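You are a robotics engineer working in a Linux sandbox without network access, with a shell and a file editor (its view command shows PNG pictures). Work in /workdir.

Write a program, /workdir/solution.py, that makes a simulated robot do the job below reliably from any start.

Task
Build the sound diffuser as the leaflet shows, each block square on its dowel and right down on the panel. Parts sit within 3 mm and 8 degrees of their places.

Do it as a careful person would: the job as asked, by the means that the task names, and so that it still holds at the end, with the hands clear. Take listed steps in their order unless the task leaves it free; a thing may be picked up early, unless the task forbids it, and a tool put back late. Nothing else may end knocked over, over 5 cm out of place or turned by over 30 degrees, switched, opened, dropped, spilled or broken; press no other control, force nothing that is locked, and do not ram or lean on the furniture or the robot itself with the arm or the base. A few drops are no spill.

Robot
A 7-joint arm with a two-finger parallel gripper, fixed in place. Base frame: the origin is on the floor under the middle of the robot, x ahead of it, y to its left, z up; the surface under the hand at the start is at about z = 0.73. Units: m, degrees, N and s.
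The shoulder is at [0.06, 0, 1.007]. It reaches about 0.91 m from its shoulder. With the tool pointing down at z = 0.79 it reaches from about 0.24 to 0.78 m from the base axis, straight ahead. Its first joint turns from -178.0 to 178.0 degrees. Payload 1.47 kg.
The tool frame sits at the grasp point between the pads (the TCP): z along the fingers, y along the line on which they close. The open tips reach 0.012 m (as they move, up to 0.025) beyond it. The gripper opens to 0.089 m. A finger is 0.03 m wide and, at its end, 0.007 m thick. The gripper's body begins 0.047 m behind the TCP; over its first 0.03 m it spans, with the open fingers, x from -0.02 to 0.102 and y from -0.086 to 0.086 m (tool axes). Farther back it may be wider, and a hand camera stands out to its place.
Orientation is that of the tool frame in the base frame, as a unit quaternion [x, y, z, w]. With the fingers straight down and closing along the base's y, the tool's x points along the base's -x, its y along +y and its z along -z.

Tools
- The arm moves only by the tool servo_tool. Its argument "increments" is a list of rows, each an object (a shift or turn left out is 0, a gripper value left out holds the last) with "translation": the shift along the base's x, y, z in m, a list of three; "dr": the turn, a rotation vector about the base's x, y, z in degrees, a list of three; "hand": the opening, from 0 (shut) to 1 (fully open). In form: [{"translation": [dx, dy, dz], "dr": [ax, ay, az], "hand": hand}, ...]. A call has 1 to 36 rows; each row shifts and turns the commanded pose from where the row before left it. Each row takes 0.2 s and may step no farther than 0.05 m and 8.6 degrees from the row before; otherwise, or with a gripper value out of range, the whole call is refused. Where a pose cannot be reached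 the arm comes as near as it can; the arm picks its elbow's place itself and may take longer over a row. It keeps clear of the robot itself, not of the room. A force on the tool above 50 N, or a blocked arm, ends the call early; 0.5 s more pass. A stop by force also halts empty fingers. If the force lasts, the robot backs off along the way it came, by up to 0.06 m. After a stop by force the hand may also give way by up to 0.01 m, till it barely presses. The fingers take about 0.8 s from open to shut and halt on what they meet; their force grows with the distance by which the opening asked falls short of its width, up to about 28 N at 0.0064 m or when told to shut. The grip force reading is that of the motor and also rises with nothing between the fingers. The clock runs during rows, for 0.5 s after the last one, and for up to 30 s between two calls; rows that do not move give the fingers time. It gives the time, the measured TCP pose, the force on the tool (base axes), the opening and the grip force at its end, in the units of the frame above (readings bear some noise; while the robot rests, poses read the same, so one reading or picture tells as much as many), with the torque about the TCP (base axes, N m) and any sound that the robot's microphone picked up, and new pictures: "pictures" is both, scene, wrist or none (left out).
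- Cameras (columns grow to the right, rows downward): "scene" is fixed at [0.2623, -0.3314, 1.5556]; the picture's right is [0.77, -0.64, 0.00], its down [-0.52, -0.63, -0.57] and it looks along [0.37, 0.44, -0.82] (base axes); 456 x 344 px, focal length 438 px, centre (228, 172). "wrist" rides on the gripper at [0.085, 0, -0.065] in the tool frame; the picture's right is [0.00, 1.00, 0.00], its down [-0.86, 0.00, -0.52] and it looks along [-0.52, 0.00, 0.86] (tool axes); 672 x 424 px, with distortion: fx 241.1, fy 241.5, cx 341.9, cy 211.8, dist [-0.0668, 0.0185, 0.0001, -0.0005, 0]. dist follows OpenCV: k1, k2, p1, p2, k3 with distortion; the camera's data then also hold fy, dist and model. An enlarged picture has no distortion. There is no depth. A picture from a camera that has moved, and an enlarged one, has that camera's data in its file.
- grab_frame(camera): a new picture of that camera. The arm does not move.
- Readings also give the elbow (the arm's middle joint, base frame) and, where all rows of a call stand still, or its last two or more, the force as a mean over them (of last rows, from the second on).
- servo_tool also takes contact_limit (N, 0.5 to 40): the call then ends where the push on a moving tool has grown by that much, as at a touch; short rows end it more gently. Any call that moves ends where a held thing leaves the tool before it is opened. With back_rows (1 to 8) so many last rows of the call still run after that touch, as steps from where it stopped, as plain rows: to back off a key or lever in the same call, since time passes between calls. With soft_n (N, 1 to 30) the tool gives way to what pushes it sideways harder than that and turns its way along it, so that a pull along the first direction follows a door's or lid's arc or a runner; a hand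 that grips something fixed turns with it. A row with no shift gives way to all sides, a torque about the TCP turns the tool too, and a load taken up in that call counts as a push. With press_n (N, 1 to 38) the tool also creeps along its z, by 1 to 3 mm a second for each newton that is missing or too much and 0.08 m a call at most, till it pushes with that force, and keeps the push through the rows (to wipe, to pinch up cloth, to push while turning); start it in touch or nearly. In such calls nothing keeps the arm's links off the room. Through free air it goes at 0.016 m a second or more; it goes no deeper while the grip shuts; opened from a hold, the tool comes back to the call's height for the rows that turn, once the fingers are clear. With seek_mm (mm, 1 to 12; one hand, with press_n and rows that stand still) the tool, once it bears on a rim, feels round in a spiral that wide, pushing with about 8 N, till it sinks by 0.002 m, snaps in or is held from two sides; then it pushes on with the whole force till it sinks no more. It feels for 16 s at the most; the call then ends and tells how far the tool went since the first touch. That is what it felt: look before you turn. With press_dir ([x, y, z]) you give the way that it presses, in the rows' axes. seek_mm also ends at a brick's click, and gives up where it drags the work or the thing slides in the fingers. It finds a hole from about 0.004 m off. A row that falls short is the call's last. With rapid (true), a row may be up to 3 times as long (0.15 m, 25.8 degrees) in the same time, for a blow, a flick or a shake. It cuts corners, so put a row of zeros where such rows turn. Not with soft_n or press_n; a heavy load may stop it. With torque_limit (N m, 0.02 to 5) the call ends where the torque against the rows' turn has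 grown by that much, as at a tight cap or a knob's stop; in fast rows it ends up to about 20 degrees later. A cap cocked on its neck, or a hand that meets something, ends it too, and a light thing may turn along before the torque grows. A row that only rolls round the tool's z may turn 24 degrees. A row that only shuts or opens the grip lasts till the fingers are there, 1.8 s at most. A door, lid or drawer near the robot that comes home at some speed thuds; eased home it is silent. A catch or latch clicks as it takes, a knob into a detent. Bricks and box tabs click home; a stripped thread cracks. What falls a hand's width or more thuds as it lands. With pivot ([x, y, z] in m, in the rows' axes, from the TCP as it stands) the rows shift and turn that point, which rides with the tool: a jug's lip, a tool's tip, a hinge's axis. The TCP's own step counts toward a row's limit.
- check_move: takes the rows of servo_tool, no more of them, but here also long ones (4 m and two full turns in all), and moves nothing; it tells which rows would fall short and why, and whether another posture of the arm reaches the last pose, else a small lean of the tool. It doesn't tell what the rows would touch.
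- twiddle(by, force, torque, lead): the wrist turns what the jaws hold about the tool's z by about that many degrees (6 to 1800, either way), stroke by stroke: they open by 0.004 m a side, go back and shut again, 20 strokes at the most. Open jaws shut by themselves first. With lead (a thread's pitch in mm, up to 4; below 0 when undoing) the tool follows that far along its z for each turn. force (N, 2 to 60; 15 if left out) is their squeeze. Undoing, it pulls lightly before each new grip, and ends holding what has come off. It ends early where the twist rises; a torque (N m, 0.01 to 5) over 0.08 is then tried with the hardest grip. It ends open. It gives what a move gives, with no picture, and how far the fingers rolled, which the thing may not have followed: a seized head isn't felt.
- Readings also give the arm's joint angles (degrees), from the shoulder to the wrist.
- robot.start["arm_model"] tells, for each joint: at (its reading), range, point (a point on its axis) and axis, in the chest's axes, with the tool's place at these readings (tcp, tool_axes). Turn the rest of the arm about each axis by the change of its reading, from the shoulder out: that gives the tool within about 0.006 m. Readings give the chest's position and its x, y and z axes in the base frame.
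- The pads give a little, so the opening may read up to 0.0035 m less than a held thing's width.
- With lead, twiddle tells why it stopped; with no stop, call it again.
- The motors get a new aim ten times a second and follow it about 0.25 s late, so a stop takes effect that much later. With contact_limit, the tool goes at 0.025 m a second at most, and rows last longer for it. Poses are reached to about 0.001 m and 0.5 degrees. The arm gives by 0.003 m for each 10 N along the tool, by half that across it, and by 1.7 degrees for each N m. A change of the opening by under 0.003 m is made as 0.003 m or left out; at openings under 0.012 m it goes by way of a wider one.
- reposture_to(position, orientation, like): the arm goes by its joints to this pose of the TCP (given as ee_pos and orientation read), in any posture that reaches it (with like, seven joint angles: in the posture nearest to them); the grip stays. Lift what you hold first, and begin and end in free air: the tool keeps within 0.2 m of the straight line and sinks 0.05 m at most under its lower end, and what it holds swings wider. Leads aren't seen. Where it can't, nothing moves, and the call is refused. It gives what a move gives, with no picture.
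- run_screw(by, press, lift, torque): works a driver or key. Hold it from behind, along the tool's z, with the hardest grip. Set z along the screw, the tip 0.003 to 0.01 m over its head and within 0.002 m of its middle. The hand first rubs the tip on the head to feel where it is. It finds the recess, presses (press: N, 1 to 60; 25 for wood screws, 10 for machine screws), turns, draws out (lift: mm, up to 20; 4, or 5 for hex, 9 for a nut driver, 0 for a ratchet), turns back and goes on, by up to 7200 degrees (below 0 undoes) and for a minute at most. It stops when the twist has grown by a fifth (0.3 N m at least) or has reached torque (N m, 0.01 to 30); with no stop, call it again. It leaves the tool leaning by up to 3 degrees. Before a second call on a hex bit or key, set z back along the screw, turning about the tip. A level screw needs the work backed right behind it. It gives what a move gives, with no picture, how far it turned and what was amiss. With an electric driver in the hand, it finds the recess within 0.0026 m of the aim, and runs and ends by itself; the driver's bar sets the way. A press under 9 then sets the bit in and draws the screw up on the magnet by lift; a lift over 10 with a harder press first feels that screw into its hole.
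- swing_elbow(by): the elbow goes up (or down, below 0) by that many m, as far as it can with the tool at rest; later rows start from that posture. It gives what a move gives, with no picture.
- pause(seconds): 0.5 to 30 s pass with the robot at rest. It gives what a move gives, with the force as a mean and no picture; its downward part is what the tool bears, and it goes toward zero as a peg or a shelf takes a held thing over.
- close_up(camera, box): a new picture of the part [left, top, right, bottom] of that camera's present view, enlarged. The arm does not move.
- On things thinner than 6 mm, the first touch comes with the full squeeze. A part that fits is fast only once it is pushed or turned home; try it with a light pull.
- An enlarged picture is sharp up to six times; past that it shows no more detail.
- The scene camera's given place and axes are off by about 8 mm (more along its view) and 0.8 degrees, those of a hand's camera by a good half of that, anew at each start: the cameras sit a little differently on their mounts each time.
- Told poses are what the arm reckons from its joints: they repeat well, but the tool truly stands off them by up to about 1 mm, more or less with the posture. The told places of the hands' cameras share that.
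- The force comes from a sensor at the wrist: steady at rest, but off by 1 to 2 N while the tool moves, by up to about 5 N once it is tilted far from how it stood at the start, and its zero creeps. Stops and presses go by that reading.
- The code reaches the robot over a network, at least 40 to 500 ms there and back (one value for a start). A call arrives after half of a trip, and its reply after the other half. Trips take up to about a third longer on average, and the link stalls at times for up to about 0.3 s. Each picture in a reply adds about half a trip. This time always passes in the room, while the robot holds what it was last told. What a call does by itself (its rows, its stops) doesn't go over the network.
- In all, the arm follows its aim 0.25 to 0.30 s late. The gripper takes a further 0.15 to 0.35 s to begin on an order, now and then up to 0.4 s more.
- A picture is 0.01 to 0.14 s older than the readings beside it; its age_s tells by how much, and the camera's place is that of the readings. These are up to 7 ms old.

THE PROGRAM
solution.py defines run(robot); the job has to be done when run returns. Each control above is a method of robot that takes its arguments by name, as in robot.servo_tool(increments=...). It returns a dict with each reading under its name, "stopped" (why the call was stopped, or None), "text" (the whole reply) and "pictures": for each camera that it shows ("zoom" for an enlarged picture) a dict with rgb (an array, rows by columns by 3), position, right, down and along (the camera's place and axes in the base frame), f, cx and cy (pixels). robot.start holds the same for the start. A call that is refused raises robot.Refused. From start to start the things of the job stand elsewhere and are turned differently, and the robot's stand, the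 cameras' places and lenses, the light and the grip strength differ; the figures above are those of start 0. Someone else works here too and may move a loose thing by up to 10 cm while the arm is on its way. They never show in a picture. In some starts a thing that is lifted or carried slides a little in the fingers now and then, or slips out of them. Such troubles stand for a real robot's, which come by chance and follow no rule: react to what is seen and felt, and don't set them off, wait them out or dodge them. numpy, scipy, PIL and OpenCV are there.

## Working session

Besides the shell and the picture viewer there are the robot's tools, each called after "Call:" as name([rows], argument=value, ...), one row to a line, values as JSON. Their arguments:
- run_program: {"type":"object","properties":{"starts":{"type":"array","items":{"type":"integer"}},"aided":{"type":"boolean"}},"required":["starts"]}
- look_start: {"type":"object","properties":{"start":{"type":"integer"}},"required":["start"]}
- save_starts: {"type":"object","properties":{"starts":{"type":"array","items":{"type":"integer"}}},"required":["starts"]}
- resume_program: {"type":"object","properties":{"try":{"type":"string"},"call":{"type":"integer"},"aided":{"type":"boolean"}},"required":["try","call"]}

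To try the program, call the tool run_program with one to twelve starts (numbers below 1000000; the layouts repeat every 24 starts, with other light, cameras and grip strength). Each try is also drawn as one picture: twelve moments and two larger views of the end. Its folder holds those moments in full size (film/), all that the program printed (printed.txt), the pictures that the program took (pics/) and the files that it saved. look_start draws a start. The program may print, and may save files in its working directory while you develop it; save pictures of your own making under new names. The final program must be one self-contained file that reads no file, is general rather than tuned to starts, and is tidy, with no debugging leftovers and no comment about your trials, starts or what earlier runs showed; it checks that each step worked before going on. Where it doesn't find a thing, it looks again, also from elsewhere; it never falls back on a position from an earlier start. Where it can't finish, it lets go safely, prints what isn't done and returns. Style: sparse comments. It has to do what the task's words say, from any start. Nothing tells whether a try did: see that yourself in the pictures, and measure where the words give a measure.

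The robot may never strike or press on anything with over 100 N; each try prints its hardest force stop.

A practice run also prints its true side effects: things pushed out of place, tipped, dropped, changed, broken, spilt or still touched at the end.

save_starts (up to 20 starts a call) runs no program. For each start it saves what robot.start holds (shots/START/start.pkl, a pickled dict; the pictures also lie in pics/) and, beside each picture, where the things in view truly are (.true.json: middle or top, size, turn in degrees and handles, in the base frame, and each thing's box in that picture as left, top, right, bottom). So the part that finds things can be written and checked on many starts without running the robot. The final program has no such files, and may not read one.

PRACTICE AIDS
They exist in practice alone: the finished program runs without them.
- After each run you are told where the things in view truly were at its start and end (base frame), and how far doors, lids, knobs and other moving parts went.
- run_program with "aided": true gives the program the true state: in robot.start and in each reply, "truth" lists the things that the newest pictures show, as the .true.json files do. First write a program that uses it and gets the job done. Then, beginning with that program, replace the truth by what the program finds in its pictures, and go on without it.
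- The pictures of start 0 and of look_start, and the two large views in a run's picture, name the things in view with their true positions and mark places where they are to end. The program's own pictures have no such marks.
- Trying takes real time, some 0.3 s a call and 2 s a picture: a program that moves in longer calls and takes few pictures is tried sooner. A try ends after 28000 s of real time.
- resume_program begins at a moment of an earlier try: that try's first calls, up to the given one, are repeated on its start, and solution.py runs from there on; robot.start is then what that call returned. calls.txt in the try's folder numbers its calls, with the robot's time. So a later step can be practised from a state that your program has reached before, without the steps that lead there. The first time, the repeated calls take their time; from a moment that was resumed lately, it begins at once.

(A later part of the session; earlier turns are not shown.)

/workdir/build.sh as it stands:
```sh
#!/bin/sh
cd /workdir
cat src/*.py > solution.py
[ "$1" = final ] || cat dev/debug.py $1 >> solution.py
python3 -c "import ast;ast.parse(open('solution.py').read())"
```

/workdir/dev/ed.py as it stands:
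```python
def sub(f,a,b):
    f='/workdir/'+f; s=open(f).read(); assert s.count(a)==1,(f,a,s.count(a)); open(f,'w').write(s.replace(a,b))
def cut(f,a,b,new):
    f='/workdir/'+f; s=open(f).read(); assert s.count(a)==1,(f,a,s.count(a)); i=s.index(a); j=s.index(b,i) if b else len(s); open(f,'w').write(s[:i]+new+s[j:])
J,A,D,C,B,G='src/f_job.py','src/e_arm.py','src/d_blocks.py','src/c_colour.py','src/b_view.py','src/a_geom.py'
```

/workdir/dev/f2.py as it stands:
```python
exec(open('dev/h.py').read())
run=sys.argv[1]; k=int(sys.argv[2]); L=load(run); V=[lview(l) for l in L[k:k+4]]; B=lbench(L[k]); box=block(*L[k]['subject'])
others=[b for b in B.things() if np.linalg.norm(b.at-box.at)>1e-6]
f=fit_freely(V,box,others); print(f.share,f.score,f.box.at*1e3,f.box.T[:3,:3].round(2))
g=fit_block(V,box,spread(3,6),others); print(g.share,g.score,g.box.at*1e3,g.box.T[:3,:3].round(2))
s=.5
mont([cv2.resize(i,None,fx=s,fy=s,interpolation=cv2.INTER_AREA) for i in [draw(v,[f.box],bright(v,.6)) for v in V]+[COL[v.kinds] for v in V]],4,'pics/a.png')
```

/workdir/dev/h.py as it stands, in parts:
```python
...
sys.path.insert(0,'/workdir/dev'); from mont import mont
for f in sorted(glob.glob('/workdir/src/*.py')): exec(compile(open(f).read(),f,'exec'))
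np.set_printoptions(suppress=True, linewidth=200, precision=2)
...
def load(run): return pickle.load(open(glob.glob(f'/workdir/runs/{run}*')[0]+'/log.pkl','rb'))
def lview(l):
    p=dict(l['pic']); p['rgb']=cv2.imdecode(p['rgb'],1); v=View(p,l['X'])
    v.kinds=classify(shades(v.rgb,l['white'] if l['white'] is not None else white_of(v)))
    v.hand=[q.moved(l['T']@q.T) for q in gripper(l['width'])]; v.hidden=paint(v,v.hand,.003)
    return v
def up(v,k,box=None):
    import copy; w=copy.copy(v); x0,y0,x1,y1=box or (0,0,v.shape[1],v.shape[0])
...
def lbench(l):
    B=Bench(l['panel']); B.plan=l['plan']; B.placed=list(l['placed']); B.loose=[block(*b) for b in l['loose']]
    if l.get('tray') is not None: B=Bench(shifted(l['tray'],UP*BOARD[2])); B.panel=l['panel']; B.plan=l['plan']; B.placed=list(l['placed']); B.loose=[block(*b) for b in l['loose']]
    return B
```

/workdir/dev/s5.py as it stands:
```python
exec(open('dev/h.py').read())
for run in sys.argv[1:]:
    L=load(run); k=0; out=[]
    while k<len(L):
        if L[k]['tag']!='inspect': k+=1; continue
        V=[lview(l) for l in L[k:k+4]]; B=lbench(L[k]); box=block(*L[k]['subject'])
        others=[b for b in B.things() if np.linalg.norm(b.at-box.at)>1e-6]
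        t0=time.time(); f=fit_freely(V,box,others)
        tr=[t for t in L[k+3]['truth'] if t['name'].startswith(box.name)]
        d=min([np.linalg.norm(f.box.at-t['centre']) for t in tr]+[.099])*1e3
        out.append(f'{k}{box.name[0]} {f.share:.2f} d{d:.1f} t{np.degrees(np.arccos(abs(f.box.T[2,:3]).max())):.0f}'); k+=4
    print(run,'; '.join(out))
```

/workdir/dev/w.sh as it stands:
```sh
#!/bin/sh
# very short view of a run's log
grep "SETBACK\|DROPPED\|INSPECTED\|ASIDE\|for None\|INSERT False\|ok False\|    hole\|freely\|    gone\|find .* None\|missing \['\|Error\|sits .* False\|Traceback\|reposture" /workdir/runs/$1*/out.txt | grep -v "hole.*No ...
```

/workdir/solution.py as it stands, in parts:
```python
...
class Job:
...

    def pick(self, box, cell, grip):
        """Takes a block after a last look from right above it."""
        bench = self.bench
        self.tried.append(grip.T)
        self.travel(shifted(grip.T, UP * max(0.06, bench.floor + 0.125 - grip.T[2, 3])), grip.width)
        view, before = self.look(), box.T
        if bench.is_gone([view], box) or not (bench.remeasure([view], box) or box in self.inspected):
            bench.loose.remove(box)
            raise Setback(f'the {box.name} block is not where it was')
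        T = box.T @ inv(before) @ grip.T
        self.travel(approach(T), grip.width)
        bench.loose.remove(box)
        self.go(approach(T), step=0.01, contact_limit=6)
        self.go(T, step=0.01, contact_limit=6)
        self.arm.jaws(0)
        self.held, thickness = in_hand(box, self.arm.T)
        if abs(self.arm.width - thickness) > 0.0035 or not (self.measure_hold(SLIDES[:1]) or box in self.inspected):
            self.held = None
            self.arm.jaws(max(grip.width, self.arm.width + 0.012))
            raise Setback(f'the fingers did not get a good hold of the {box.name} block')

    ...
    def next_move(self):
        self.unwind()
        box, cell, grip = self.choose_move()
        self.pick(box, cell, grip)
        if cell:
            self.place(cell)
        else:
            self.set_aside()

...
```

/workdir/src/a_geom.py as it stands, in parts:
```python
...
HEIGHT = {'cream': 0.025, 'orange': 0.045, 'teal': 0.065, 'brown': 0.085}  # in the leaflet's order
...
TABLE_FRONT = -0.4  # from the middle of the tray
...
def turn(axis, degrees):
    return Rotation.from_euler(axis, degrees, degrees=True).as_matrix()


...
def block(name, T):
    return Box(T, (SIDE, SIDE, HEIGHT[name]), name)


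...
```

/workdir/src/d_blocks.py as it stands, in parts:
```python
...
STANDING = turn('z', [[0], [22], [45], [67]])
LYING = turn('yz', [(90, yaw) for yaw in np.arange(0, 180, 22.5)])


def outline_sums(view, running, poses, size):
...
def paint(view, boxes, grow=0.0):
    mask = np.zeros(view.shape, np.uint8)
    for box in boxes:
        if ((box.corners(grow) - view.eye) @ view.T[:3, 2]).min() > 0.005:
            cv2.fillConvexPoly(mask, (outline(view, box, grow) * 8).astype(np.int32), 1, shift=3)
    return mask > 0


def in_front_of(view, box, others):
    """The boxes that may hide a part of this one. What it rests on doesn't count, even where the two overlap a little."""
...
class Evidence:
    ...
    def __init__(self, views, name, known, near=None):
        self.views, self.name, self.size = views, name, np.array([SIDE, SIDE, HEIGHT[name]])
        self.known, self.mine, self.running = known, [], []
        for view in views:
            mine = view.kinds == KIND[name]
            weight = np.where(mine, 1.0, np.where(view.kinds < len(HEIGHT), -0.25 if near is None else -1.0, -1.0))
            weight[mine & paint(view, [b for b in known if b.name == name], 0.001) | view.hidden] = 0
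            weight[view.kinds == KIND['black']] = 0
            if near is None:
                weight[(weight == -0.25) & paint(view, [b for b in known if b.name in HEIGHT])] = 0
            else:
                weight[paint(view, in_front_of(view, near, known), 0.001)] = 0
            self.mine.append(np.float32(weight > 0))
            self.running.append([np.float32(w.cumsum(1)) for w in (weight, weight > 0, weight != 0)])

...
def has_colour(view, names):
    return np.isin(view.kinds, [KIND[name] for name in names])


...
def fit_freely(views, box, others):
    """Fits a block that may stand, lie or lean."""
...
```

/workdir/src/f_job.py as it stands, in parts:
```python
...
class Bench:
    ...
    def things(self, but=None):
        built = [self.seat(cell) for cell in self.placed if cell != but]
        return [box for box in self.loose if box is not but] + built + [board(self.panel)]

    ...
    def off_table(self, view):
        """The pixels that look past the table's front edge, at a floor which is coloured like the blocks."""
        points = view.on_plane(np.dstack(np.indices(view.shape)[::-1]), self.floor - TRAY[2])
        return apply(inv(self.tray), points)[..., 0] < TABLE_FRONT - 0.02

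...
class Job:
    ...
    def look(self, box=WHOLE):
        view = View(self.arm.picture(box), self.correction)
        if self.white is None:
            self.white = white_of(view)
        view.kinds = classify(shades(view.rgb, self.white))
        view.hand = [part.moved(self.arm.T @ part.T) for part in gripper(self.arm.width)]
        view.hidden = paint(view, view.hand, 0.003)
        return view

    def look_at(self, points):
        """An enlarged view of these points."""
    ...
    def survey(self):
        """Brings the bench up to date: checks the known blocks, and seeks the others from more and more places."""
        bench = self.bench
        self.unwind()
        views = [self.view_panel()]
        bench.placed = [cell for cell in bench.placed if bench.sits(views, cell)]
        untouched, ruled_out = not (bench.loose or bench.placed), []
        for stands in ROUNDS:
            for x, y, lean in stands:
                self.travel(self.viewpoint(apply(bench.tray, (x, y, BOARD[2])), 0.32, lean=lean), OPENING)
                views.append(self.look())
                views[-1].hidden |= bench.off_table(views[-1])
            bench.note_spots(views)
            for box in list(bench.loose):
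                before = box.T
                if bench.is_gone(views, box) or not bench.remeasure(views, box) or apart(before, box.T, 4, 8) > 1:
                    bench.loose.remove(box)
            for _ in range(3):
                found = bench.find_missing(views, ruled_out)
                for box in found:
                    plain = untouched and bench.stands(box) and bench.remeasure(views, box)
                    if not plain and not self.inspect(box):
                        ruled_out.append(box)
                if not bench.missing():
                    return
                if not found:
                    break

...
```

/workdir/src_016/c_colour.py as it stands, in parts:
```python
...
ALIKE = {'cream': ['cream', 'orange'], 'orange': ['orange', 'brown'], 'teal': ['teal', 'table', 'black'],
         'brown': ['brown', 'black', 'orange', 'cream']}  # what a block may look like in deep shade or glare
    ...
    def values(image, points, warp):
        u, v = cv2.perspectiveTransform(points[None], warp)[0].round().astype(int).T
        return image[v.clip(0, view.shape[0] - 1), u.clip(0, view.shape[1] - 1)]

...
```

Call:
run_program(starts=[1213,1219,1216], aided=true)

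```text
start 1213: the program ran to its end; ended at 1711 s after 877 calls; force stops 0; side effects: none; picture: runs/028_start1213/film.png
truly, at the start (base frame, m): diffuser back panel middle [0.61, -0.022, 0.757], turned -90.0 degrees; teal wood block middle [0.69, -0.262, 0.771], turned -102.0 degrees; brown wood block middle [0.69, -0.187, 0.781], turned -95.0 degrees; orange wood block middle [0.61, -0.337, 0.761], turned -88.0 degrees; brown wood block middle [0.61, -0.187, 0.781], turned -81.0 degrees; brown wood block middle [0.69, 0.143, 0.781], turned -99.0 degrees; cream wood block middle [0.53, -0.337, 0.751], turned -92.0 degrees; teal wood block middle [0.61, -0.262, 0.771], turned -85.0 degrees; orange wood block middle [0.53, -0.187, 0.761], turned -78.0 degrees; orange wood block middle [0.53, 0.122, 0.761], turned -151.0 degrees; teal wood block middle [0.69, 0.218, 0.771], turned -89.0 degrees; brown wood block middle [0.61, 0.143, 0.781], turned -82.0 degrees; cream wood block middle [0.53, -0.262, 0.751], turned -100.0 degrees; cream wood block middle [0.61, 0.293, 0.751], turned -93.0 degrees; orange wood block middle [0.53, 0.218, 0.761], turned -86.0 degrees; cream wood block middle [0.53, 0.293, 0.751], turned -79.0 degrees
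truly, at the end (base frame, m): diffuser back panel middle [0.61, -0.022, 0.757], turned -90.0 degrees; teal wood block middle [0.682, 0.037, 0.793], turned -90.0 degrees; brown wood block middle [0.603, -0.042, 0.803], turned -90.0 degrees; orange wood block middle [0.682, -0.042, 0.783], turned -90.0 degrees; brown wood block middle [0.642, 0.037, 0.803], turned 180.0 degrees; brown wood block middle [0.682, -0.002, 0.803], turned -90.0 degrees; cream wood block middle [0.603, -0.081, 0.773], turned -90.0 degrees; teal wood block middle [0.642, -0.042, 0.793], turned -90.0 degrees; orange wood block middle [0.563, -0.002, 0.783], turned -180.0 degrees; orange wood block middle [0.603, 0.038, 0.783], turned 180.0 degrees; teal wood block middle [0.603, -0.002, 0.793], turned 90.0 degrees; brown wood block middle [0.682, -0.081, 0.803], turned -90.0 degrees; cream wood block middle [0.563, -0.041, 0.773], turned -90.0 degrees; cream wood block middle [0.642, -0.002, 0.773], turned -90.0 degrees; orange wood block middle [0.642, -0.081, 0.783], turned -90.0 degrees; cream wood block middle [0.564, 0.037, 0.773], turned -90.0 degrees
5x SETBACK dropped on purpose
1x     INSERT False [ 0.21 -0.07 44.1 ]
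1x SETBACK the arm was stopped on its way
1x INSPECTED False brown [256.8  68.7 773.1] axis [0. 0. 1.] yaw -2.0 | true off [-8.2 -0.3  1.1] tilt 0 yaw 0.0
2x INSPECTED False brown [259.7  70.2 773.1] axis [0. 0. 1.] yaw -10.6 | true off [-5.3  1.2  1.1] tilt 0 yaw 0.0
2x INSPECTED False brown [257.1  69.3 773.1] axis [0. 0. 1.] yaw -1.4 | true off [-7.9  0.3  1.1] tilt 0 yaw 0.0
1x Done: all blocks sit on their dowels.

start 1219: the program ran to its end; ended at 1291 s after 720 calls; force stops 0; side effects: diffuser block6 on the floor; picture: runs/028_start1219/film.png
truly, at the start (base frame, m): diffuser back panel middle [0.62, 0.177, 0.757], turned -90.0 degrees; teal wood block middle [0.7, -0.063, 0.771], turned -102.0 degrees; brown wood block middle [0.7, 0.012, 0.781], turned -95.0 degrees; orange wood block middle [0.62, -0.138, 0.761], turned -88.0 degrees; brown wood block middle [0.62, 0.012, 0.781], turned -81.0 degrees; brown wood block middle [0.7, 0.342, 0.781], turned -99.0 degrees; cream wood block middle [0.53, -0.132, 0.751], turned 95.0 degrees; teal wood block middle [0.62, -0.063, 0.771], turned -85.0 degrees; orange wood block middle [0.54, 0.012, 0.761], turned -78.0 degrees; orange wood block middle [0.54, 0.342, 0.761], turned -96.0 degrees; teal wood block middle [0.7, 0.417, 0.771], turned -89.0 degrees; brown wood block middle [0.62, 0.342, 0.781], turned -82.0 degrees; cream wood block middle [0.54, -0.063, 0.751], turned -100.0 degrees; cream wood block middle [0.62, 0.492, 0.751], turned -93.0 degrees; orange wood block middle [0.54, 0.417, 0.761], turned -86.0 degrees; cream wood block middle [0.54, 0.492, 0.751], turned -79.0 degrees
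truly, at the end (base frame, m): diffuser back panel middle [0.62, 0.177, 0.757], turned -90.0 degrees; teal wood block middle [0.652, 0.158, 0.793], turned -90.0 degrees; brown wood block middle [0.7, 0.012, 0.781], turned -95.0 degrees; orange wood block middle [0.613, 0.236, 0.783], turned -90.0 degrees; brown wood block middle [0.62, 0.012, 0.781], turned -81.0 degrees; brown wood block middle [0.7, 0.342, 0.781], turned -99.0 degrees; cream wood block middle [0.573, 0.237, 0.773], turned 90.0 degrees; orange wood block middle [0.573, 0.197, 0.783], turned -90.0 degrees; orange wood block middle [0.653, 0.118, 0.783], turned -90.0 degrees; teal wood block middle [0.692, 0.236, 0.793], turned -90.0 degrees; brown wood block middle [0.62, 0.342, 0.781], turned -82.0 degrees; cream wood block middle [0.573, 0.158, 0.773], turned -90.0 degrees; cream wood block middle [0.652, 0.197, 0.773], turned -90.0 degrees; orange wood block middle [0.692, 0.158, 0.783], turned -90.0 degrees; cream wood block middle [0.612, 0.118, 0.773], turned -90.0 degrees; teal wood block middle [0.613, 0.197, 0.793], turned -90.0 degrees
1x SETBACK the fingers did not get a good hold of the cream block
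2x SETBACK a block slipped out of the fingers
1x SETBACK dropped on purpose
10x SETBACK no teal block was found
1x Not done: 5 of the 16 blocks are not on their dowels, as no teal block was found.

start 1216: the program ran to its end; ended at 643 s after 407 calls; force stops 0; side effects: none; picture: runs/028_start1216/film.png
truly, at the start (base frame, m): diffuser back panel middle [0.678, 0.118, 0.757], turned -87.0 degrees; teal wood block middle [0.772, -0.117, 0.771], turned -99.0 degrees; brown wood block middle [0.767, -0.042, 0.781], turned -92.0 degrees; orange wood block middle [0.696, -0.196, 0.761], turned -85.0 degrees; brown wood block middle [0.688, -0.047, 0.781], turned -78.0 degrees; brown wood block middle [0.748, 0.288, 0.781], turned -96.0 degrees; cream wood block middle [0.616, -0.201, 0.751], turned -89.0 degrees; teal wood block middle [0.692, -0.121, 0.771], turned -82.0 degrees; orange wood block middle [0.608, -0.051, 0.761], turned -75.0 degrees; orange wood block middle [0.589, 0.278, 0.761], turned -93.0 degrees; teal wood block middle [0.744, 0.362, 0.771], turned -86.0 degrees; brown wood block middle [0.669, 0.283, 0.781], turned -79.0 degrees; cream wood block middle [0.612, -0.126, 0.751], turned -97.0 degrees; cream wood block middle [0.66, 0.433, 0.751], turned -90.0 degrees; orange wood block middle [0.584, 0.353, 0.761], turned -83.0 degrees; cream wood block middle [0.58, 0.428, 0.751], turned -76.0 degrees
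truly, at the end (base frame, m): diffuser back panel middle [0.679, 0.118, 0.757], turned -87.0 degrees; teal wood block middle [0.712, 0.1, 0.793], turned -87.0 degrees; brown wood block middle [0.754, 0.063, 0.803], turned -86.0 degrees; orange wood block middle [0.751, 0.102, 0.783], turned -87.0 degrees; brown wood block middle [0.673, 0.098, 0.803], turned -87.0 degrees; brown wood block middle [0.749, 0.142, 0.803], turned -87.0 degrees; cream wood block middle [0.628, 0.174, 0.773], turned -87.0 degrees; teal wood block middle [0.635, 0.056, 0.793], turned -87.0 degrees; orange wood block middle [0.631, 0.136, 0.783], turned -87.0 degrees; orange wood block middle [0.668, 0.177, 0.783], turned -87.0 degrees; teal wood block middle [0.747, 0.181, 0.793], turned -86.0 degrees; brown wood block middle [0.707, 0.179, 0.803], turned -87.0 degrees; cream wood block middle [0.633, 0.095, 0.773], turned -87.0 degrees; cream wood block middle [0.709, 0.139, 0.773], turned -87.0 degrees; orange wood block middle [0.714, 0.061, 0.783], turned -87.0 degrees; cream wood block middle [0.675, 0.058, 0.773], turned -87.0 degrees
1x Done: all blocks sit on their dowels.
```

```bash
cd /workdir; dev/w.sh 028_start1219 | head -16; echo; grep -B5 "a block slipped" runs/028_start1219/out.txt | sed -E 's/ +/ /g; s/J \[[^]]*\]//' | cut -c1-170; echo; dev/w.sh 028_start1213 | tail -32; grep -B4 "arm was stopped" runs/028_start1213/out.txt | sed -E 's/ +/ /g' | cut -c1-250
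```

```text
 [1] reposture
 share 0.88 [1.02 0.99] hole 0.02INSPECTED True cream [ 529. -131.8 752.2] axis [0. 0. 1.] yaw 4.9 | [-1. 0.2 1.2] tilt 0 yaw 5.0
SETBACK the fingers did not get a good hold of the cream block
 share 0.7 [1.02 0.96] hole 0.02INSPECTED True cream [ 563.5 -123.5 752. ] axis [0. 0. 1.] yaw -15.5 | [-1.5 0.5 1. ] tilt 0 yaw -15.0
SETBACK a block slipped out of the fingers
 share 0.77 [1.02 1. ] hole 0.12INSPECTED True teal [323. 178.8 749.5] axis [0.94 0.34 0. ] yaw 21.3 | [-369. -57.2 -43.5] tilt 0 yaw 0.0
DROPPED teal -0.36 0.09 [0.26 0.27 0.83]
SETBACK dropped on purpose
 find teal None None
 find teal None None
 find teal None None
SURVEYED loose 5 placed 10 missing ['teal'] spots 9
 grip teal [322.5 178.8 749.6] axis [ 0.94 0.33 0 ] yaw 36.8 for None cost 4.39 cpu 3.8 yaw 19 lean -30 roll 0 w 0.06
ASIDE teal
 [373] reposture
 share 0.74 [1.01 1. ] hole 1.33INSPECTED True teal [413.8 327.1 762.7] axis [ 0. 0 -1.] yaw -0.8 | [-238.2 169.1 -30.3] tilt 0 yaw 0.0

 [279] jaws 0 0.038 27.5 [0.1, 0.2, 0.3]
 [280] picture #91 measure_hold
 hold change [-0.36 -0.59 0.37 0.02 0.3 0.01] ok True share 0.94 0.94 1
 [281] t491.8 move [617.9 417.2 913.8] err [-0.5 -0.03 0.05 -0.09 0.22 0.03]  F [0.4, 0.3, -0.1] w 0.038 
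 [282] t494.5 move [298. 68.8 913.8] err [50.2 54.04 -0.15 0.27 -4.02 -1.1 ]  F [-1.0, -0.5, 0.3] w 0.0079 stopped in row 11: the held thing left the tool; the commanded 
SETBACK a block slipped out of the fingers
--
 [435] jaws 0 0.038 28.5 [0.1, -0.1, 0.6]
 [436] picture #143 measure_hold
 hold change [-0.55 -0.44 -0.57 -0.19 0.1 0.04] ok True share 0.99 0.99 1
PLACE (2, 1)
 [437] t825.3 move [413. 100.8 913.3] err [-0.62 0.04 -0.43 0.11 0.19 0.18]  F [0.0, 0.0, 0.2] w 0.0 stopped in row 8: the held thing left the tool; the commanded pose is
SETBACK a block slipped out of the fingers

 share 0.77 [1.01 1. ] hole 0.03INSPECTED True teal [405. 127.3 763.1] axis [0. 0. 1.] yaw 0.9 | [-1. -0.7 1.1] tilt 0 yaw 1.0
 grip teal [404.3 -22. 749.8] axis [ 0.01 -1. 0 ] yaw -2.0 for None cost 6.3 cpu 11.1 yaw -89 lean -30 roll 3 w 0.06
ASIDE teal
 [541] reposture
 share 0.73 [1.02 1. ] hole 0.03INSPECTED True teal [405.2 -22.7 763.1] axis [ 0. 0 1.] yaw -0.2 | [-197.8 -20.7 -29.9] tilt 0 yaw 0.0
DROPPED brown -0.36 0.08 [0.3 0.07 0.85]
SETBACK dropped on purpose
 share 0.34 [1.01 0.83]INSPECTED False brown [256.8 68.7 773.1] axis [0. 0. 1.] yaw -2.0 | [-8.2 -0.3 1.1] tilt 0 yaw 0.0
 share 0.32 [1.01 0.85]INSPECTED False brown [259.7 70.2 773.1] axis [0. 0. 1.] yaw -10.6 | [-5.3 1.2 1.1] tilt 0 yaw 0.0
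 share 0.25 [1.01 0.96]INSPECTED False brown [259.7 70.2 773.1] axis [0. 0. 1.] yaw -10.6 | [-5.3 1.2 1.1] tilt 0 yaw 0.0
 share 0.3 [1.01 0.83]INSPECTED False brown [257.1 69.3 773.1] axis [0. 0. 1.] yaw -1.4 | [-7.9 0.3 1.1] tilt 0 yaw 0.0
 share 0.34 [1.01 0.84]INSPECTED False brown [257.1 69.3 773.1] axis [0. 0. 1.] yaw -1.4 | [-7.9 0.3 1.1] tilt 0 yaw 0.0
 share 0.42 [1.01 0.83] hole 0.03INSPECTED True brown [240.5 68.7 796.7] axis [ 1. -0.01 -0.01] yaw -12.7 | [-24.5 -0.3 24.7] tilt 0 yaw 0.0
DROPPED brown 0.11 -0.3 [ 0.7 -0.31 0.84]
SETBACK dropped on purpose
 share 0.79 [1.02 1. ] hole 0.05INSPECTED True brown [ 680.8 -304.8 757.8] axis [-0.93 0.37 0 ] yaw -36.4 | [-1.2 0.2 -0.2] tilt 90 yaw -22.0
 share 0.45 [1.01 0.83] hole 0.03INSPECTED True brown [240.5 68.2 796.8] axis [ 1. 0. -0.01] yaw -35.9 | [-24.5 -0.8 24.8] tilt 0 yaw 0.0
 grip brown [ 680.8 -304.8 757.8] axis [-0.93 0.37 0 ] yaw -36.4 for None cost 15.26 cpu 1.1 yaw -22 lean 10 roll 0 w 0.06
ASIDE brown
 share 0.76 [1.01 1. ] hole 0.34INSPECTED True brown [405. -22.3 749.4] axis [0 1. -0.01] yaw 25.5 | [-1. -0.3 0.4] tilt 90 yaw 0.0
 grip brown [405. -22.3 749.4] axis [0 1. -0.01] yaw 25.5 for None cost 6.12 cpu 5.9 yaw 90 lean -30 roll -1 w 0.06
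ASIDE brown
 [768] reposture
 share 0.69 [1.02 0.99] hole 0.05INSPECTED True brown [405. -96.9 772.8] axis [ 0. 0 1.] yaw -44.8 | [-1. -0.9 0.8] tilt 0 yaw -45.0
 grip brown [240.5 68.2 796.8] axis [ 1. 0. -0.01] yaw -35.9 for None cost 3.94 cpu 0.4 yaw 0 lean -30 roll 1 w 0.06
ASIDE brown
 [814] reposture
 share 0.82 [1.01 1. ] hole 0.05 hole 0.17INSPECTED True brown [424.5 -76.9 749.4] axis [-0.69 -0.72 0. ] yaw -24.5 | [-0.5 0.1 0.4] tilt 90 yaw -44.0
 grip brown [424.5 -76.9 749.4] axis [-0.69 -0.72 0. ] yaw -24.5 for None cost 5.76 cpu 3.8 yaw 46 lean 55 roll 0 w 0.06
ASIDE brown
 share 0.71 [1.02 0.99] hole 0.05INSPECTED True brown [404.9 -21.3 773.2] axis [ 0. 0 1.] yaw 44.7 | [-0.1 -0.3 1.2] tilt 0 yaw -45.0
 [868] reposture
 remeasure teal [404.3 128.4 748.8] axis [ 0. -1. -0.03] yaw -18.0 [ 0.52 0.09 -0.01 0.06 1.99 0.93] 0.97 | true off [-0.7 -0.6 -0.2] tilt 90 yaw 0.0
 [459] t873.9 move [403.8 128.1 857.5] err [ 0.54 -0.61 0.15 -0.08 -0. -0.12] J [45, 9, -57, 146, 71, 77, -153] F [0.4, -0.7, -0.2] w 0.0598 
 [460] t877.6 move [403.8 128.1 794.3] err [-0.06 -0.31 0.46 -0.08 -0. -0.12] J [38, 26, -49, 143, 81, 84, -164] F [0.3, -0.8, 0.0] w 0.0598 CL
 [461] t879.9 move [404.1 128.1 764.3] err [ 0.2 -0.41 3.75 -0.16 0. -0.12] J [36, 32, -47, 141, 84, 86, -168] F [0.9, -0.6, -0.1] w 0.0598 stopped in row 4: the force on the tool changed by as much as was asked; the commanded pose now lies on the ro
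SETBACK the arm was stopped on its way
```

```bash
cd /workdir && grep -B3 "INSPECTED False\|INSPECTED True brown \[240" runs/028_start1213/out.txt | grep -o "picture #[0-9]*" | tr '\n' ' '; k=$(grep -B3 "INSPECTED False" runs/028_start1213/out.txt | grep -o "#[0-9]*" | head -1 | tr -d '#'); python3 dev/f2.py 028_start1213 $((k-3))
```

```text
picture #194 picture #198 picture #202 picture #210 picture #214 0.34202226530147095 -80.96142726474267 [240.55  69.08 797.01] [[-0.02 -0.03 -1.  ]
 [ 0.01 -1.    0.03]
 [-1.   -0.01  0.02]]
0.32298746868525113 -76.69418797800847 [257.17  68.33 773.27] [[ 1.   -0.    0.02]
 [ 0.    1.   -0.  ]
 [-0.02  0.    1.  ]]
```

View /workdir/pics/a.png

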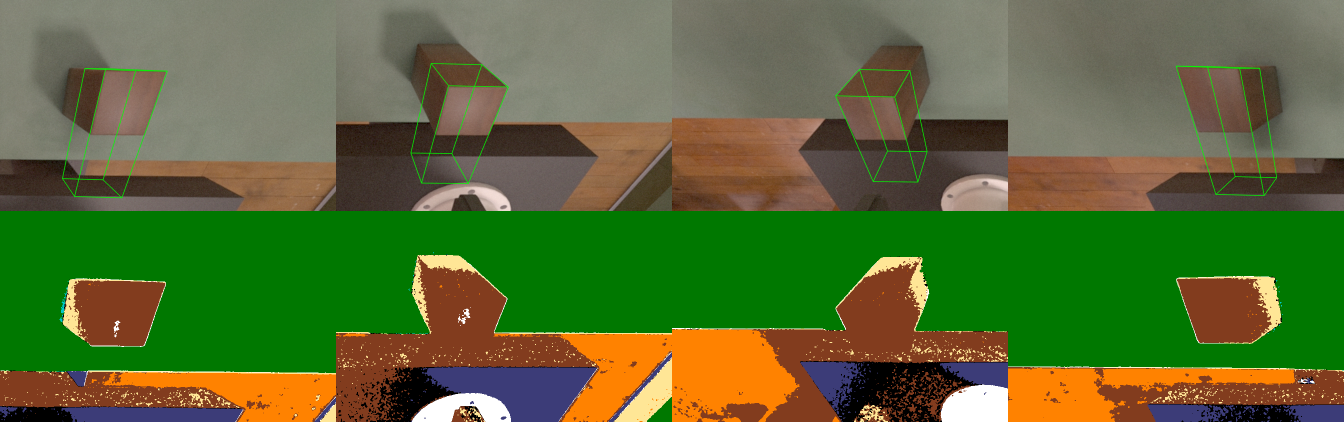

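```bash
cd /workdir && python3 - <<'E'
exec(open('/workdir/dev/ed.py').read())
sub(J,"                views[-1].hidden |= bench.off_table(views[-1])\n","")
sub(J,"        view.hidden = paint(view, view.hand, 0.003)\n","        view.hidden = paint(view, view.hand, 0.003)\n        if self.bench:\n            view.hidden |= self.bench.off_table(view)\n")
sub(J,"< TABLE_FRONT - 0.02","< TABLE_FRONT")
sub('dev/h.py',"v.hidden=paint(v,v.hand,.003)\n","v.hidden=paint(v,v.hand,.003)\n    if l['panel'] is not None: v.hidden|=lbench(l).off_table(v)\n")
E
python3 dev/s5.py 028_start1213 028_start1219; python3 dev/f2.py 028_start1213 191
```

```text
028_start1213 14c 0.77 d1.7 t0; 66o 0.69 d1.3 t0; 80o 0.76 d1.1 t0; 87o 0.81 d1.4 t0; 111t 0.90 d1.7 t0; 130t 0.82 d99.0 t0; 137t 0.66 d99.0 t1; 144t 0.85 d1.1 t0; 153t 0.72 d1.1 t0; 160t 0.77 d1.7 t0; 174t 0.73 d99.0 t0; 191b 0.29 d5.6 t8; 195b 0.32 d4.2 t5; 199b 0.70 d1.6 t0; 207b 0.33 d4.2 t5; 211b 0.35 d4.2 t5; 215b 0.39 d34.8 t1; 232b 0.79 d1.2 t0; 236b 0.43 d34.8 t1; 250b 0.76 d1.1 t1; 257b 0.69 d1.5 t0; 271b 0.82 d0.6 t0; 278b 0.71 d1.2 t0
028_start1219 14c 0.88 d1.6 t0; 44c 0.70 d1.9 t1; 96t 0.77 d99.0 t0; 124t 0.74 d99.0 t0; 131t 0.75 d99.0 t0; 138t 0.71 d99.0 t0; 148t 0.77 d99.0 t0
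0.29363816616201904 -146.7291470754451 [259.76  70.85 772.69] [[-0.02 -0.99 -0.12]
 [-1.    0.01  0.07]
 [-0.07  0.12 -0.99]]
0.32298746868525113 -76.69418797800847 [257.17  68.33 773.27] [[ 1.   -0.    0.02]
 [ 0.    1.   -0.  ]
 [-0.02  0.    1.  ]]
```

```bash
cd /workdir && cat > dev/s5.py <<'E'
exec(open('dev/h.py').read())
R={}
for run in sys.argv[2:]:
    L=load(run); k=0
    while k<len(L):
        if L[k]['tag']!='inspect': k+=1; continue
        V=[lview(l) for l in L[k:k+4]]; B=lbench(L[k]); box=block(*L[k]['subject'])
        others=[b for b in B.things() if np.linalg.norm(b.at-box.at)>1e-6]
        f=fit_freely(V,box,others)
        tr=[t for t in L[k+3]['truth'] if t['name'].startswith(box.name)]
        d=min([np.linalg.norm(f.box.at-t['centre']) for t in tr]+[.099])*1e3
        R[run,k,box.name]=(round(float(f.share),2),round(float(d),1),round(np.degrees(np.arccos(min(1,abs(f.box.T[2,:3]).max())))),round(float(abs(f.box.T[2,2])),1)); k+=4
pickle.dump(R,open(f'/tmp/{sys.argv[1]}.pkl','wb'))
try: O=pickle.load(open('/tmp/base.pkl','rb'))
except: O=R
print(len(R),np.mean([r[0] for r in R.values()]))
for k,r in R.items():
    o=O.get(k,r)
    if r[0]<.55 or 3<r[1]<99 or abs(r[0]-o[0])>.08 or abs(r[3]-o[3])>.1: print(*k,o,r)
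E
RUNS="022_start27 022_start17 022_start22 023_start968 023_start969 024_start971 024_start974 024_start976 024_start978 024_start980 027 028_start1213"; echo $RUNS > /tmp/runs; time python3 dev/s5.py base $RUNS; sed -n '/^class Evidence/,/def sums/p' src/d_blocks.py >/dev/null
```

```text
164 0.7440243902439025
023_start969 99 teal (0.51, 56.6, 37, 0.8) (0.51, 56.6, 37, 0.8)
028_start1213 191 brown (0.29, 5.6, 8, 1.0) (0.29, 5.6, 8, 1.0)
028_start1213 195 brown (0.32, 4.2, 5, 1.0) (0.32, 4.2, 5, 1.0)
028_start1213 207 brown (0.33, 4.2, 5, 1.0) (0.33, 4.2, 5, 1.0)
028_start1213 211 brown (0.35, 4.2, 5, 1.0) (0.35, 4.2, 5, 1.0)
028_start1213 215 brown (0.39, 34.8, 1, 0.0) (0.39, 34.8, 1, 0.0)
028_start1213 236 brown (0.43, 34.8, 1, 0.0) (0.43, 34.8, 1, 0.0)
real	4m55.545s
user	4m48.160s
sys	0m7.235s
```

```bash
cd /workdir && cp src/d_blocks.py /tmp/d_blocks.bak && python3 - <<'E'
exec(open('/workdir/dev/ed.py').read())
sub(D,"""            if near is None:
                weight[(weight == -0.25) & paint(view, [b for b in known if b.name in HEIGHT])] = 0
            else:
                weight[paint(view, in_front_of(view, near, known), 0.001)] = 0
""","""            blocks = paint(view, [b for b in known if b.name in HEIGHT])
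            if near is None:
                weight[(weight == -0.25) & blocks] = 0
            else:
                weight[(weight < 0) & (view.kinds < len(HEIGHT)) & has_colour(view, ALIKE[name]) & ~blocks] = 0.5
                weight[paint(view, in_front_of(view, near, known), 0.001)] = 0
""")
E
time python3 dev/s5.py new $(cat /tmp/runs)
```

```text
164 0.7521951219512196
023_start969 99 teal (0.51, 56.6, 37, 0.8) (0.51, 56.6, 37, 0.8)
024_start976 72 orange (0.76, 1.2, 45, 0.6) (0.31, 5.5, 13, 0.0)
028_start1213 191 brown (0.29, 5.6, 8, 1.0) (0.65, 1.6, 0, 1.0)
028_start1213 195 brown (0.32, 4.2, 5, 1.0) (0.64, 1.7, 0, 1.0)
028_start1213 207 brown (0.33, 4.2, 5, 1.0) (0.66, 1.7, 0, 1.0)
028_start1213 211 brown (0.35, 4.2, 5, 1.0) (0.58, 1.7, 1, 1.0)
028_start1213 215 brown (0.39, 34.8, 1, 0.0) (0.65, 1.6, 0, 1.0)
028_start1213 236 brown (0.43, 34.8, 1, 0.0) (0.7, 1.6, 0, 1.0)
real	4m12.326s
user	4m7.564s
sys	0m4.676s
```

```bash
cd /workdir && python3 dev/f2.py 024_start976 72; sed -n '/^def fit_freely/,/^def hole/p' src/d_blocks.py
```

```text
0.30754869973728827 -109.35870633995359 [705.63  85.35 793.1 ] [[-0.22 -0.96  0.17]
 [ 0.04  0.17  0.99]
 [-0.97  0.23 -0.  ]]
0.3002972235444969 -113.02099302465899 [706.51  85.38 797.98] [[-0.31 -0.16 -0.94]
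 [-0.58 -0.75  0.32]
 [-0.76  0.64  0.14]]
def fit_freely(views, box, others):
    """Fits a block that may stand, lie or lean."""
    evidence = Evidence(views, box.name, others, near=box)
    starts = [box.T] + [pose(R, box.at) for R in (*STANDING[::2], *LYING[::2])]
    rough = np.array([evidence.refine(evidence.refine(T, 2 * FREE), FREE / 2) for T in starts])
    best = rough[np.argsort(-evidence.sums(rough, 0))[:3]]
    turned = [evidence.refine(best[0] @ pose(turn(axis, 90)), FREE / 3) for axis in 'xy']
    fits = [fit_block(views, box.moved(T), spread(3, 6), others) for T in (box.T, levelled(best[0]), *best, *turned)]
    return max(fits, key=lambda fit: fit.share + evidence.merit(fit.box.T[None])[0])


def hole_contrast(views, box, others):
```

View /workdir/pics/a.png

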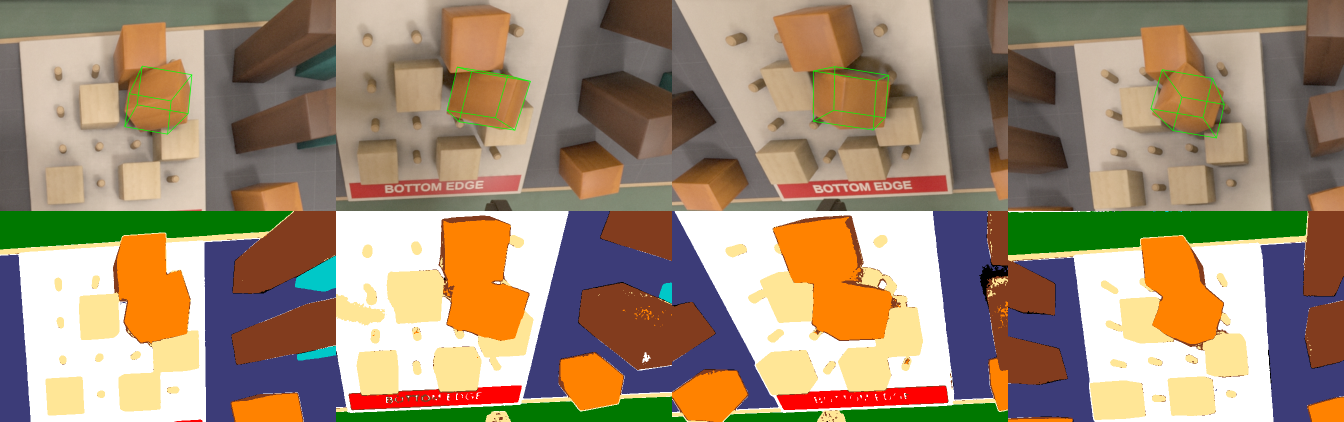

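```bash
cd /workdir && python3 - <<'E'
exec(open('/workdir/dev/ed.py').read())
sub(D,"for R in (*STANDING[::2], *LYING[::2])]","for R in (*STANDING[::2], *LYING[::2], *LEANING)]")
sub(D,"LYING = turn('yz', [(90, yaw) for yaw in np.arange(0, 180, 22.5)])\n","LYING = turn('yz', [(90, yaw) for yaw in np.arange(0, 180, 22.5)])\nLEANING = turn('zyz', [(roll, 45, yaw) for roll in (0, 45) for yaw in range(0, 360, 45)])\n")
E
time python3 dev/s5.py new $(cat /tmp/runs)
```

```text
164 0.7556097560975611
023_start969 99 teal (0.51, 56.6, 37, 0.8) (0.51, 56.6, 37, 0.8)
024_start980 199 teal (0.74, 1.3, 0, 1.0) (0.86, 1.3, 0, 1.0)
028_start1213 191 brown (0.29, 5.6, 8, 1.0) (0.65, 1.6, 0, 1.0)
028_start1213 195 brown (0.32, 4.2, 5, 1.0) (0.64, 1.7, 0, 1.0)
028_start1213 207 brown (0.33, 4.2, 5, 1.0) (0.66, 1.7, 0, 1.0)
028_start1213 211 brown (0.35, 4.2, 5, 1.0) (0.58, 1.7, 1, 1.0)
028_start1213 215 brown (0.39, 34.8, 1, 0.0) (0.65, 1.6, 0, 1.0)
028_start1213 236 brown (0.43, 34.8, 1, 0.0) (0.7, 1.6, 0, 1.0)
real	7m21.408s
user	7m19.779s
sys	0m1.528s
```

```bash
cd /workdir && ./build.sh final && python3 - <<'E'
import ast,re,collections
s=open('solution.py').read(); t=ast.parse(s)
defs=set()
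for n in ast.walk(t):
    if isinstance(n,(ast.FunctionDef,ast.ClassDef)): defs.add(n.name)
    if isinstance(n,ast.Name) and isinstance(n.ctx,ast.Store): defs.add(n.id)
    if isinstance(n,ast.Attribute) and isinstance(n.ctx,ast.Store): defs.add(n.attr)
print('once:',[d for d in defs if len(re.findall(r'\b'+d+r'\b',s))<2])
for f in ast.walk(t):
    if isinstance(f,ast.FunctionDef):
        used={n.id for n in ast.walk(f) if isinstance(n,ast.Name) and isinstance(n.ctx,ast.Load)}
        un=[a.arg for a in f.args.args if a.arg not in used and a.arg!='self']+[n.id for n in ast.walk(f) if isinstance(n,ast.Name) and isinstance(n.ctx,ast.Store) and n.id not in used and n.id!='_']
        if un: print(f.name,un)
print(len(s.splitlines()),max(map(len,s.splitlines())))
E
grep -n -i "truth\|open(\|debug\|print(\|trial\|start [0-9]" solution.py; grep -n -B3 "^# -----" solution.py | head -40; cp solution.py /tmp/final_v1.py
```

```text
once: ['run']
pick ['cell']
1417 129
1412:        print(f'Not done: the hand is not clear, as {setback}.')
1415:        print(f'Not done: {left} of the {len(CELLS)} blocks are not on their dowels, as {trouble}.')
1417:        print('Done: all blocks sit on their dowels.')
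22-DEG = np.pi / 180
23-
24-
25:# ---------------------------------------------------------------- geometry
--
147-    """Rows count from the far edge, columns from the left, as on the leaflet."""
148-    return np.array([GRID_SHIFT + (1.5 - cell[0]) * PITCH, (1.5 - cell[1]) * PITCH, 0.0])
149-
150:# ---------------------------------------------------------------- pictures and edge fitting
--
361-    return twist(x[:6]), panel @ twist(x[6:])
362-
363-
364:# ---------------------------------------------------------------- colours and the leaflet
--
427-                return plan
428-    return None
429-
430:# ---------------------------------------------------------------- finding blocks
--
606-            contrasts.append(np.abs(grey[:2] - np.median(grey[2:])).mean())
607-    return np.median(contrasts) if contrasts else None
608-
609:# ---------------------------------------------------------------- the arm
--
739-    def picture(self, box):
740-        return self.robot.close_up(camera='wrist', box=list(box))['pictures']['zoom']
741-
742:# ---------------------------------------------------------------- grips
--
804-    return best
805-
806-
807:# ---------------------------------------------------------------- the workplace
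--
946-                self.spots.append(spot)
947-
948-
949:# ---------------------------------------------------------------- the job
```

```bash
cd /workdir && python3 - <<'E'
exec(open('/workdir/dev/ed.py').read())
sub(J,"def pick(self, box, cell, grip):","def pick(self, box, grip):")
sub(J,"self.pick(box, cell, grip)","self.pick(box, grip)")
import glob
for f in sorted(glob.glob('/workdir/src/*.py'))[1:]:
    s=open(f).read(); open(f,'w').write('\n\n'+s.lstrip('\n'))
for f in sorted(glob.glob('/workdir/src/*.py')):
    s=open(f).read(); open(f,'w').write(s.rstrip('\n')+'\n')
E
./build.sh final; grep -B3 "^# -----" solution.py | grep -c '^$'; cp solution.py /tmp/final_v1.py; md5sum solution.py; ls runs/028_start1216 runs/028_start1216/film | tr '\n' ' '
```

```text
16
330160e11e06e5d5db4c631def403b46  solution.py
runs/028_start1216: calls.txt film film.png log.pkl out.txt pics printed.txt solution.py  runs/028_start1216/film: 00_0s.png 01_25s.png 02_72s.png 03_97s.png 04_124s.png 05_161s.png 06_212s.png 07_266s.png 08_330s.png 09_408s.png 10_535s.png 11_643s.png 
```

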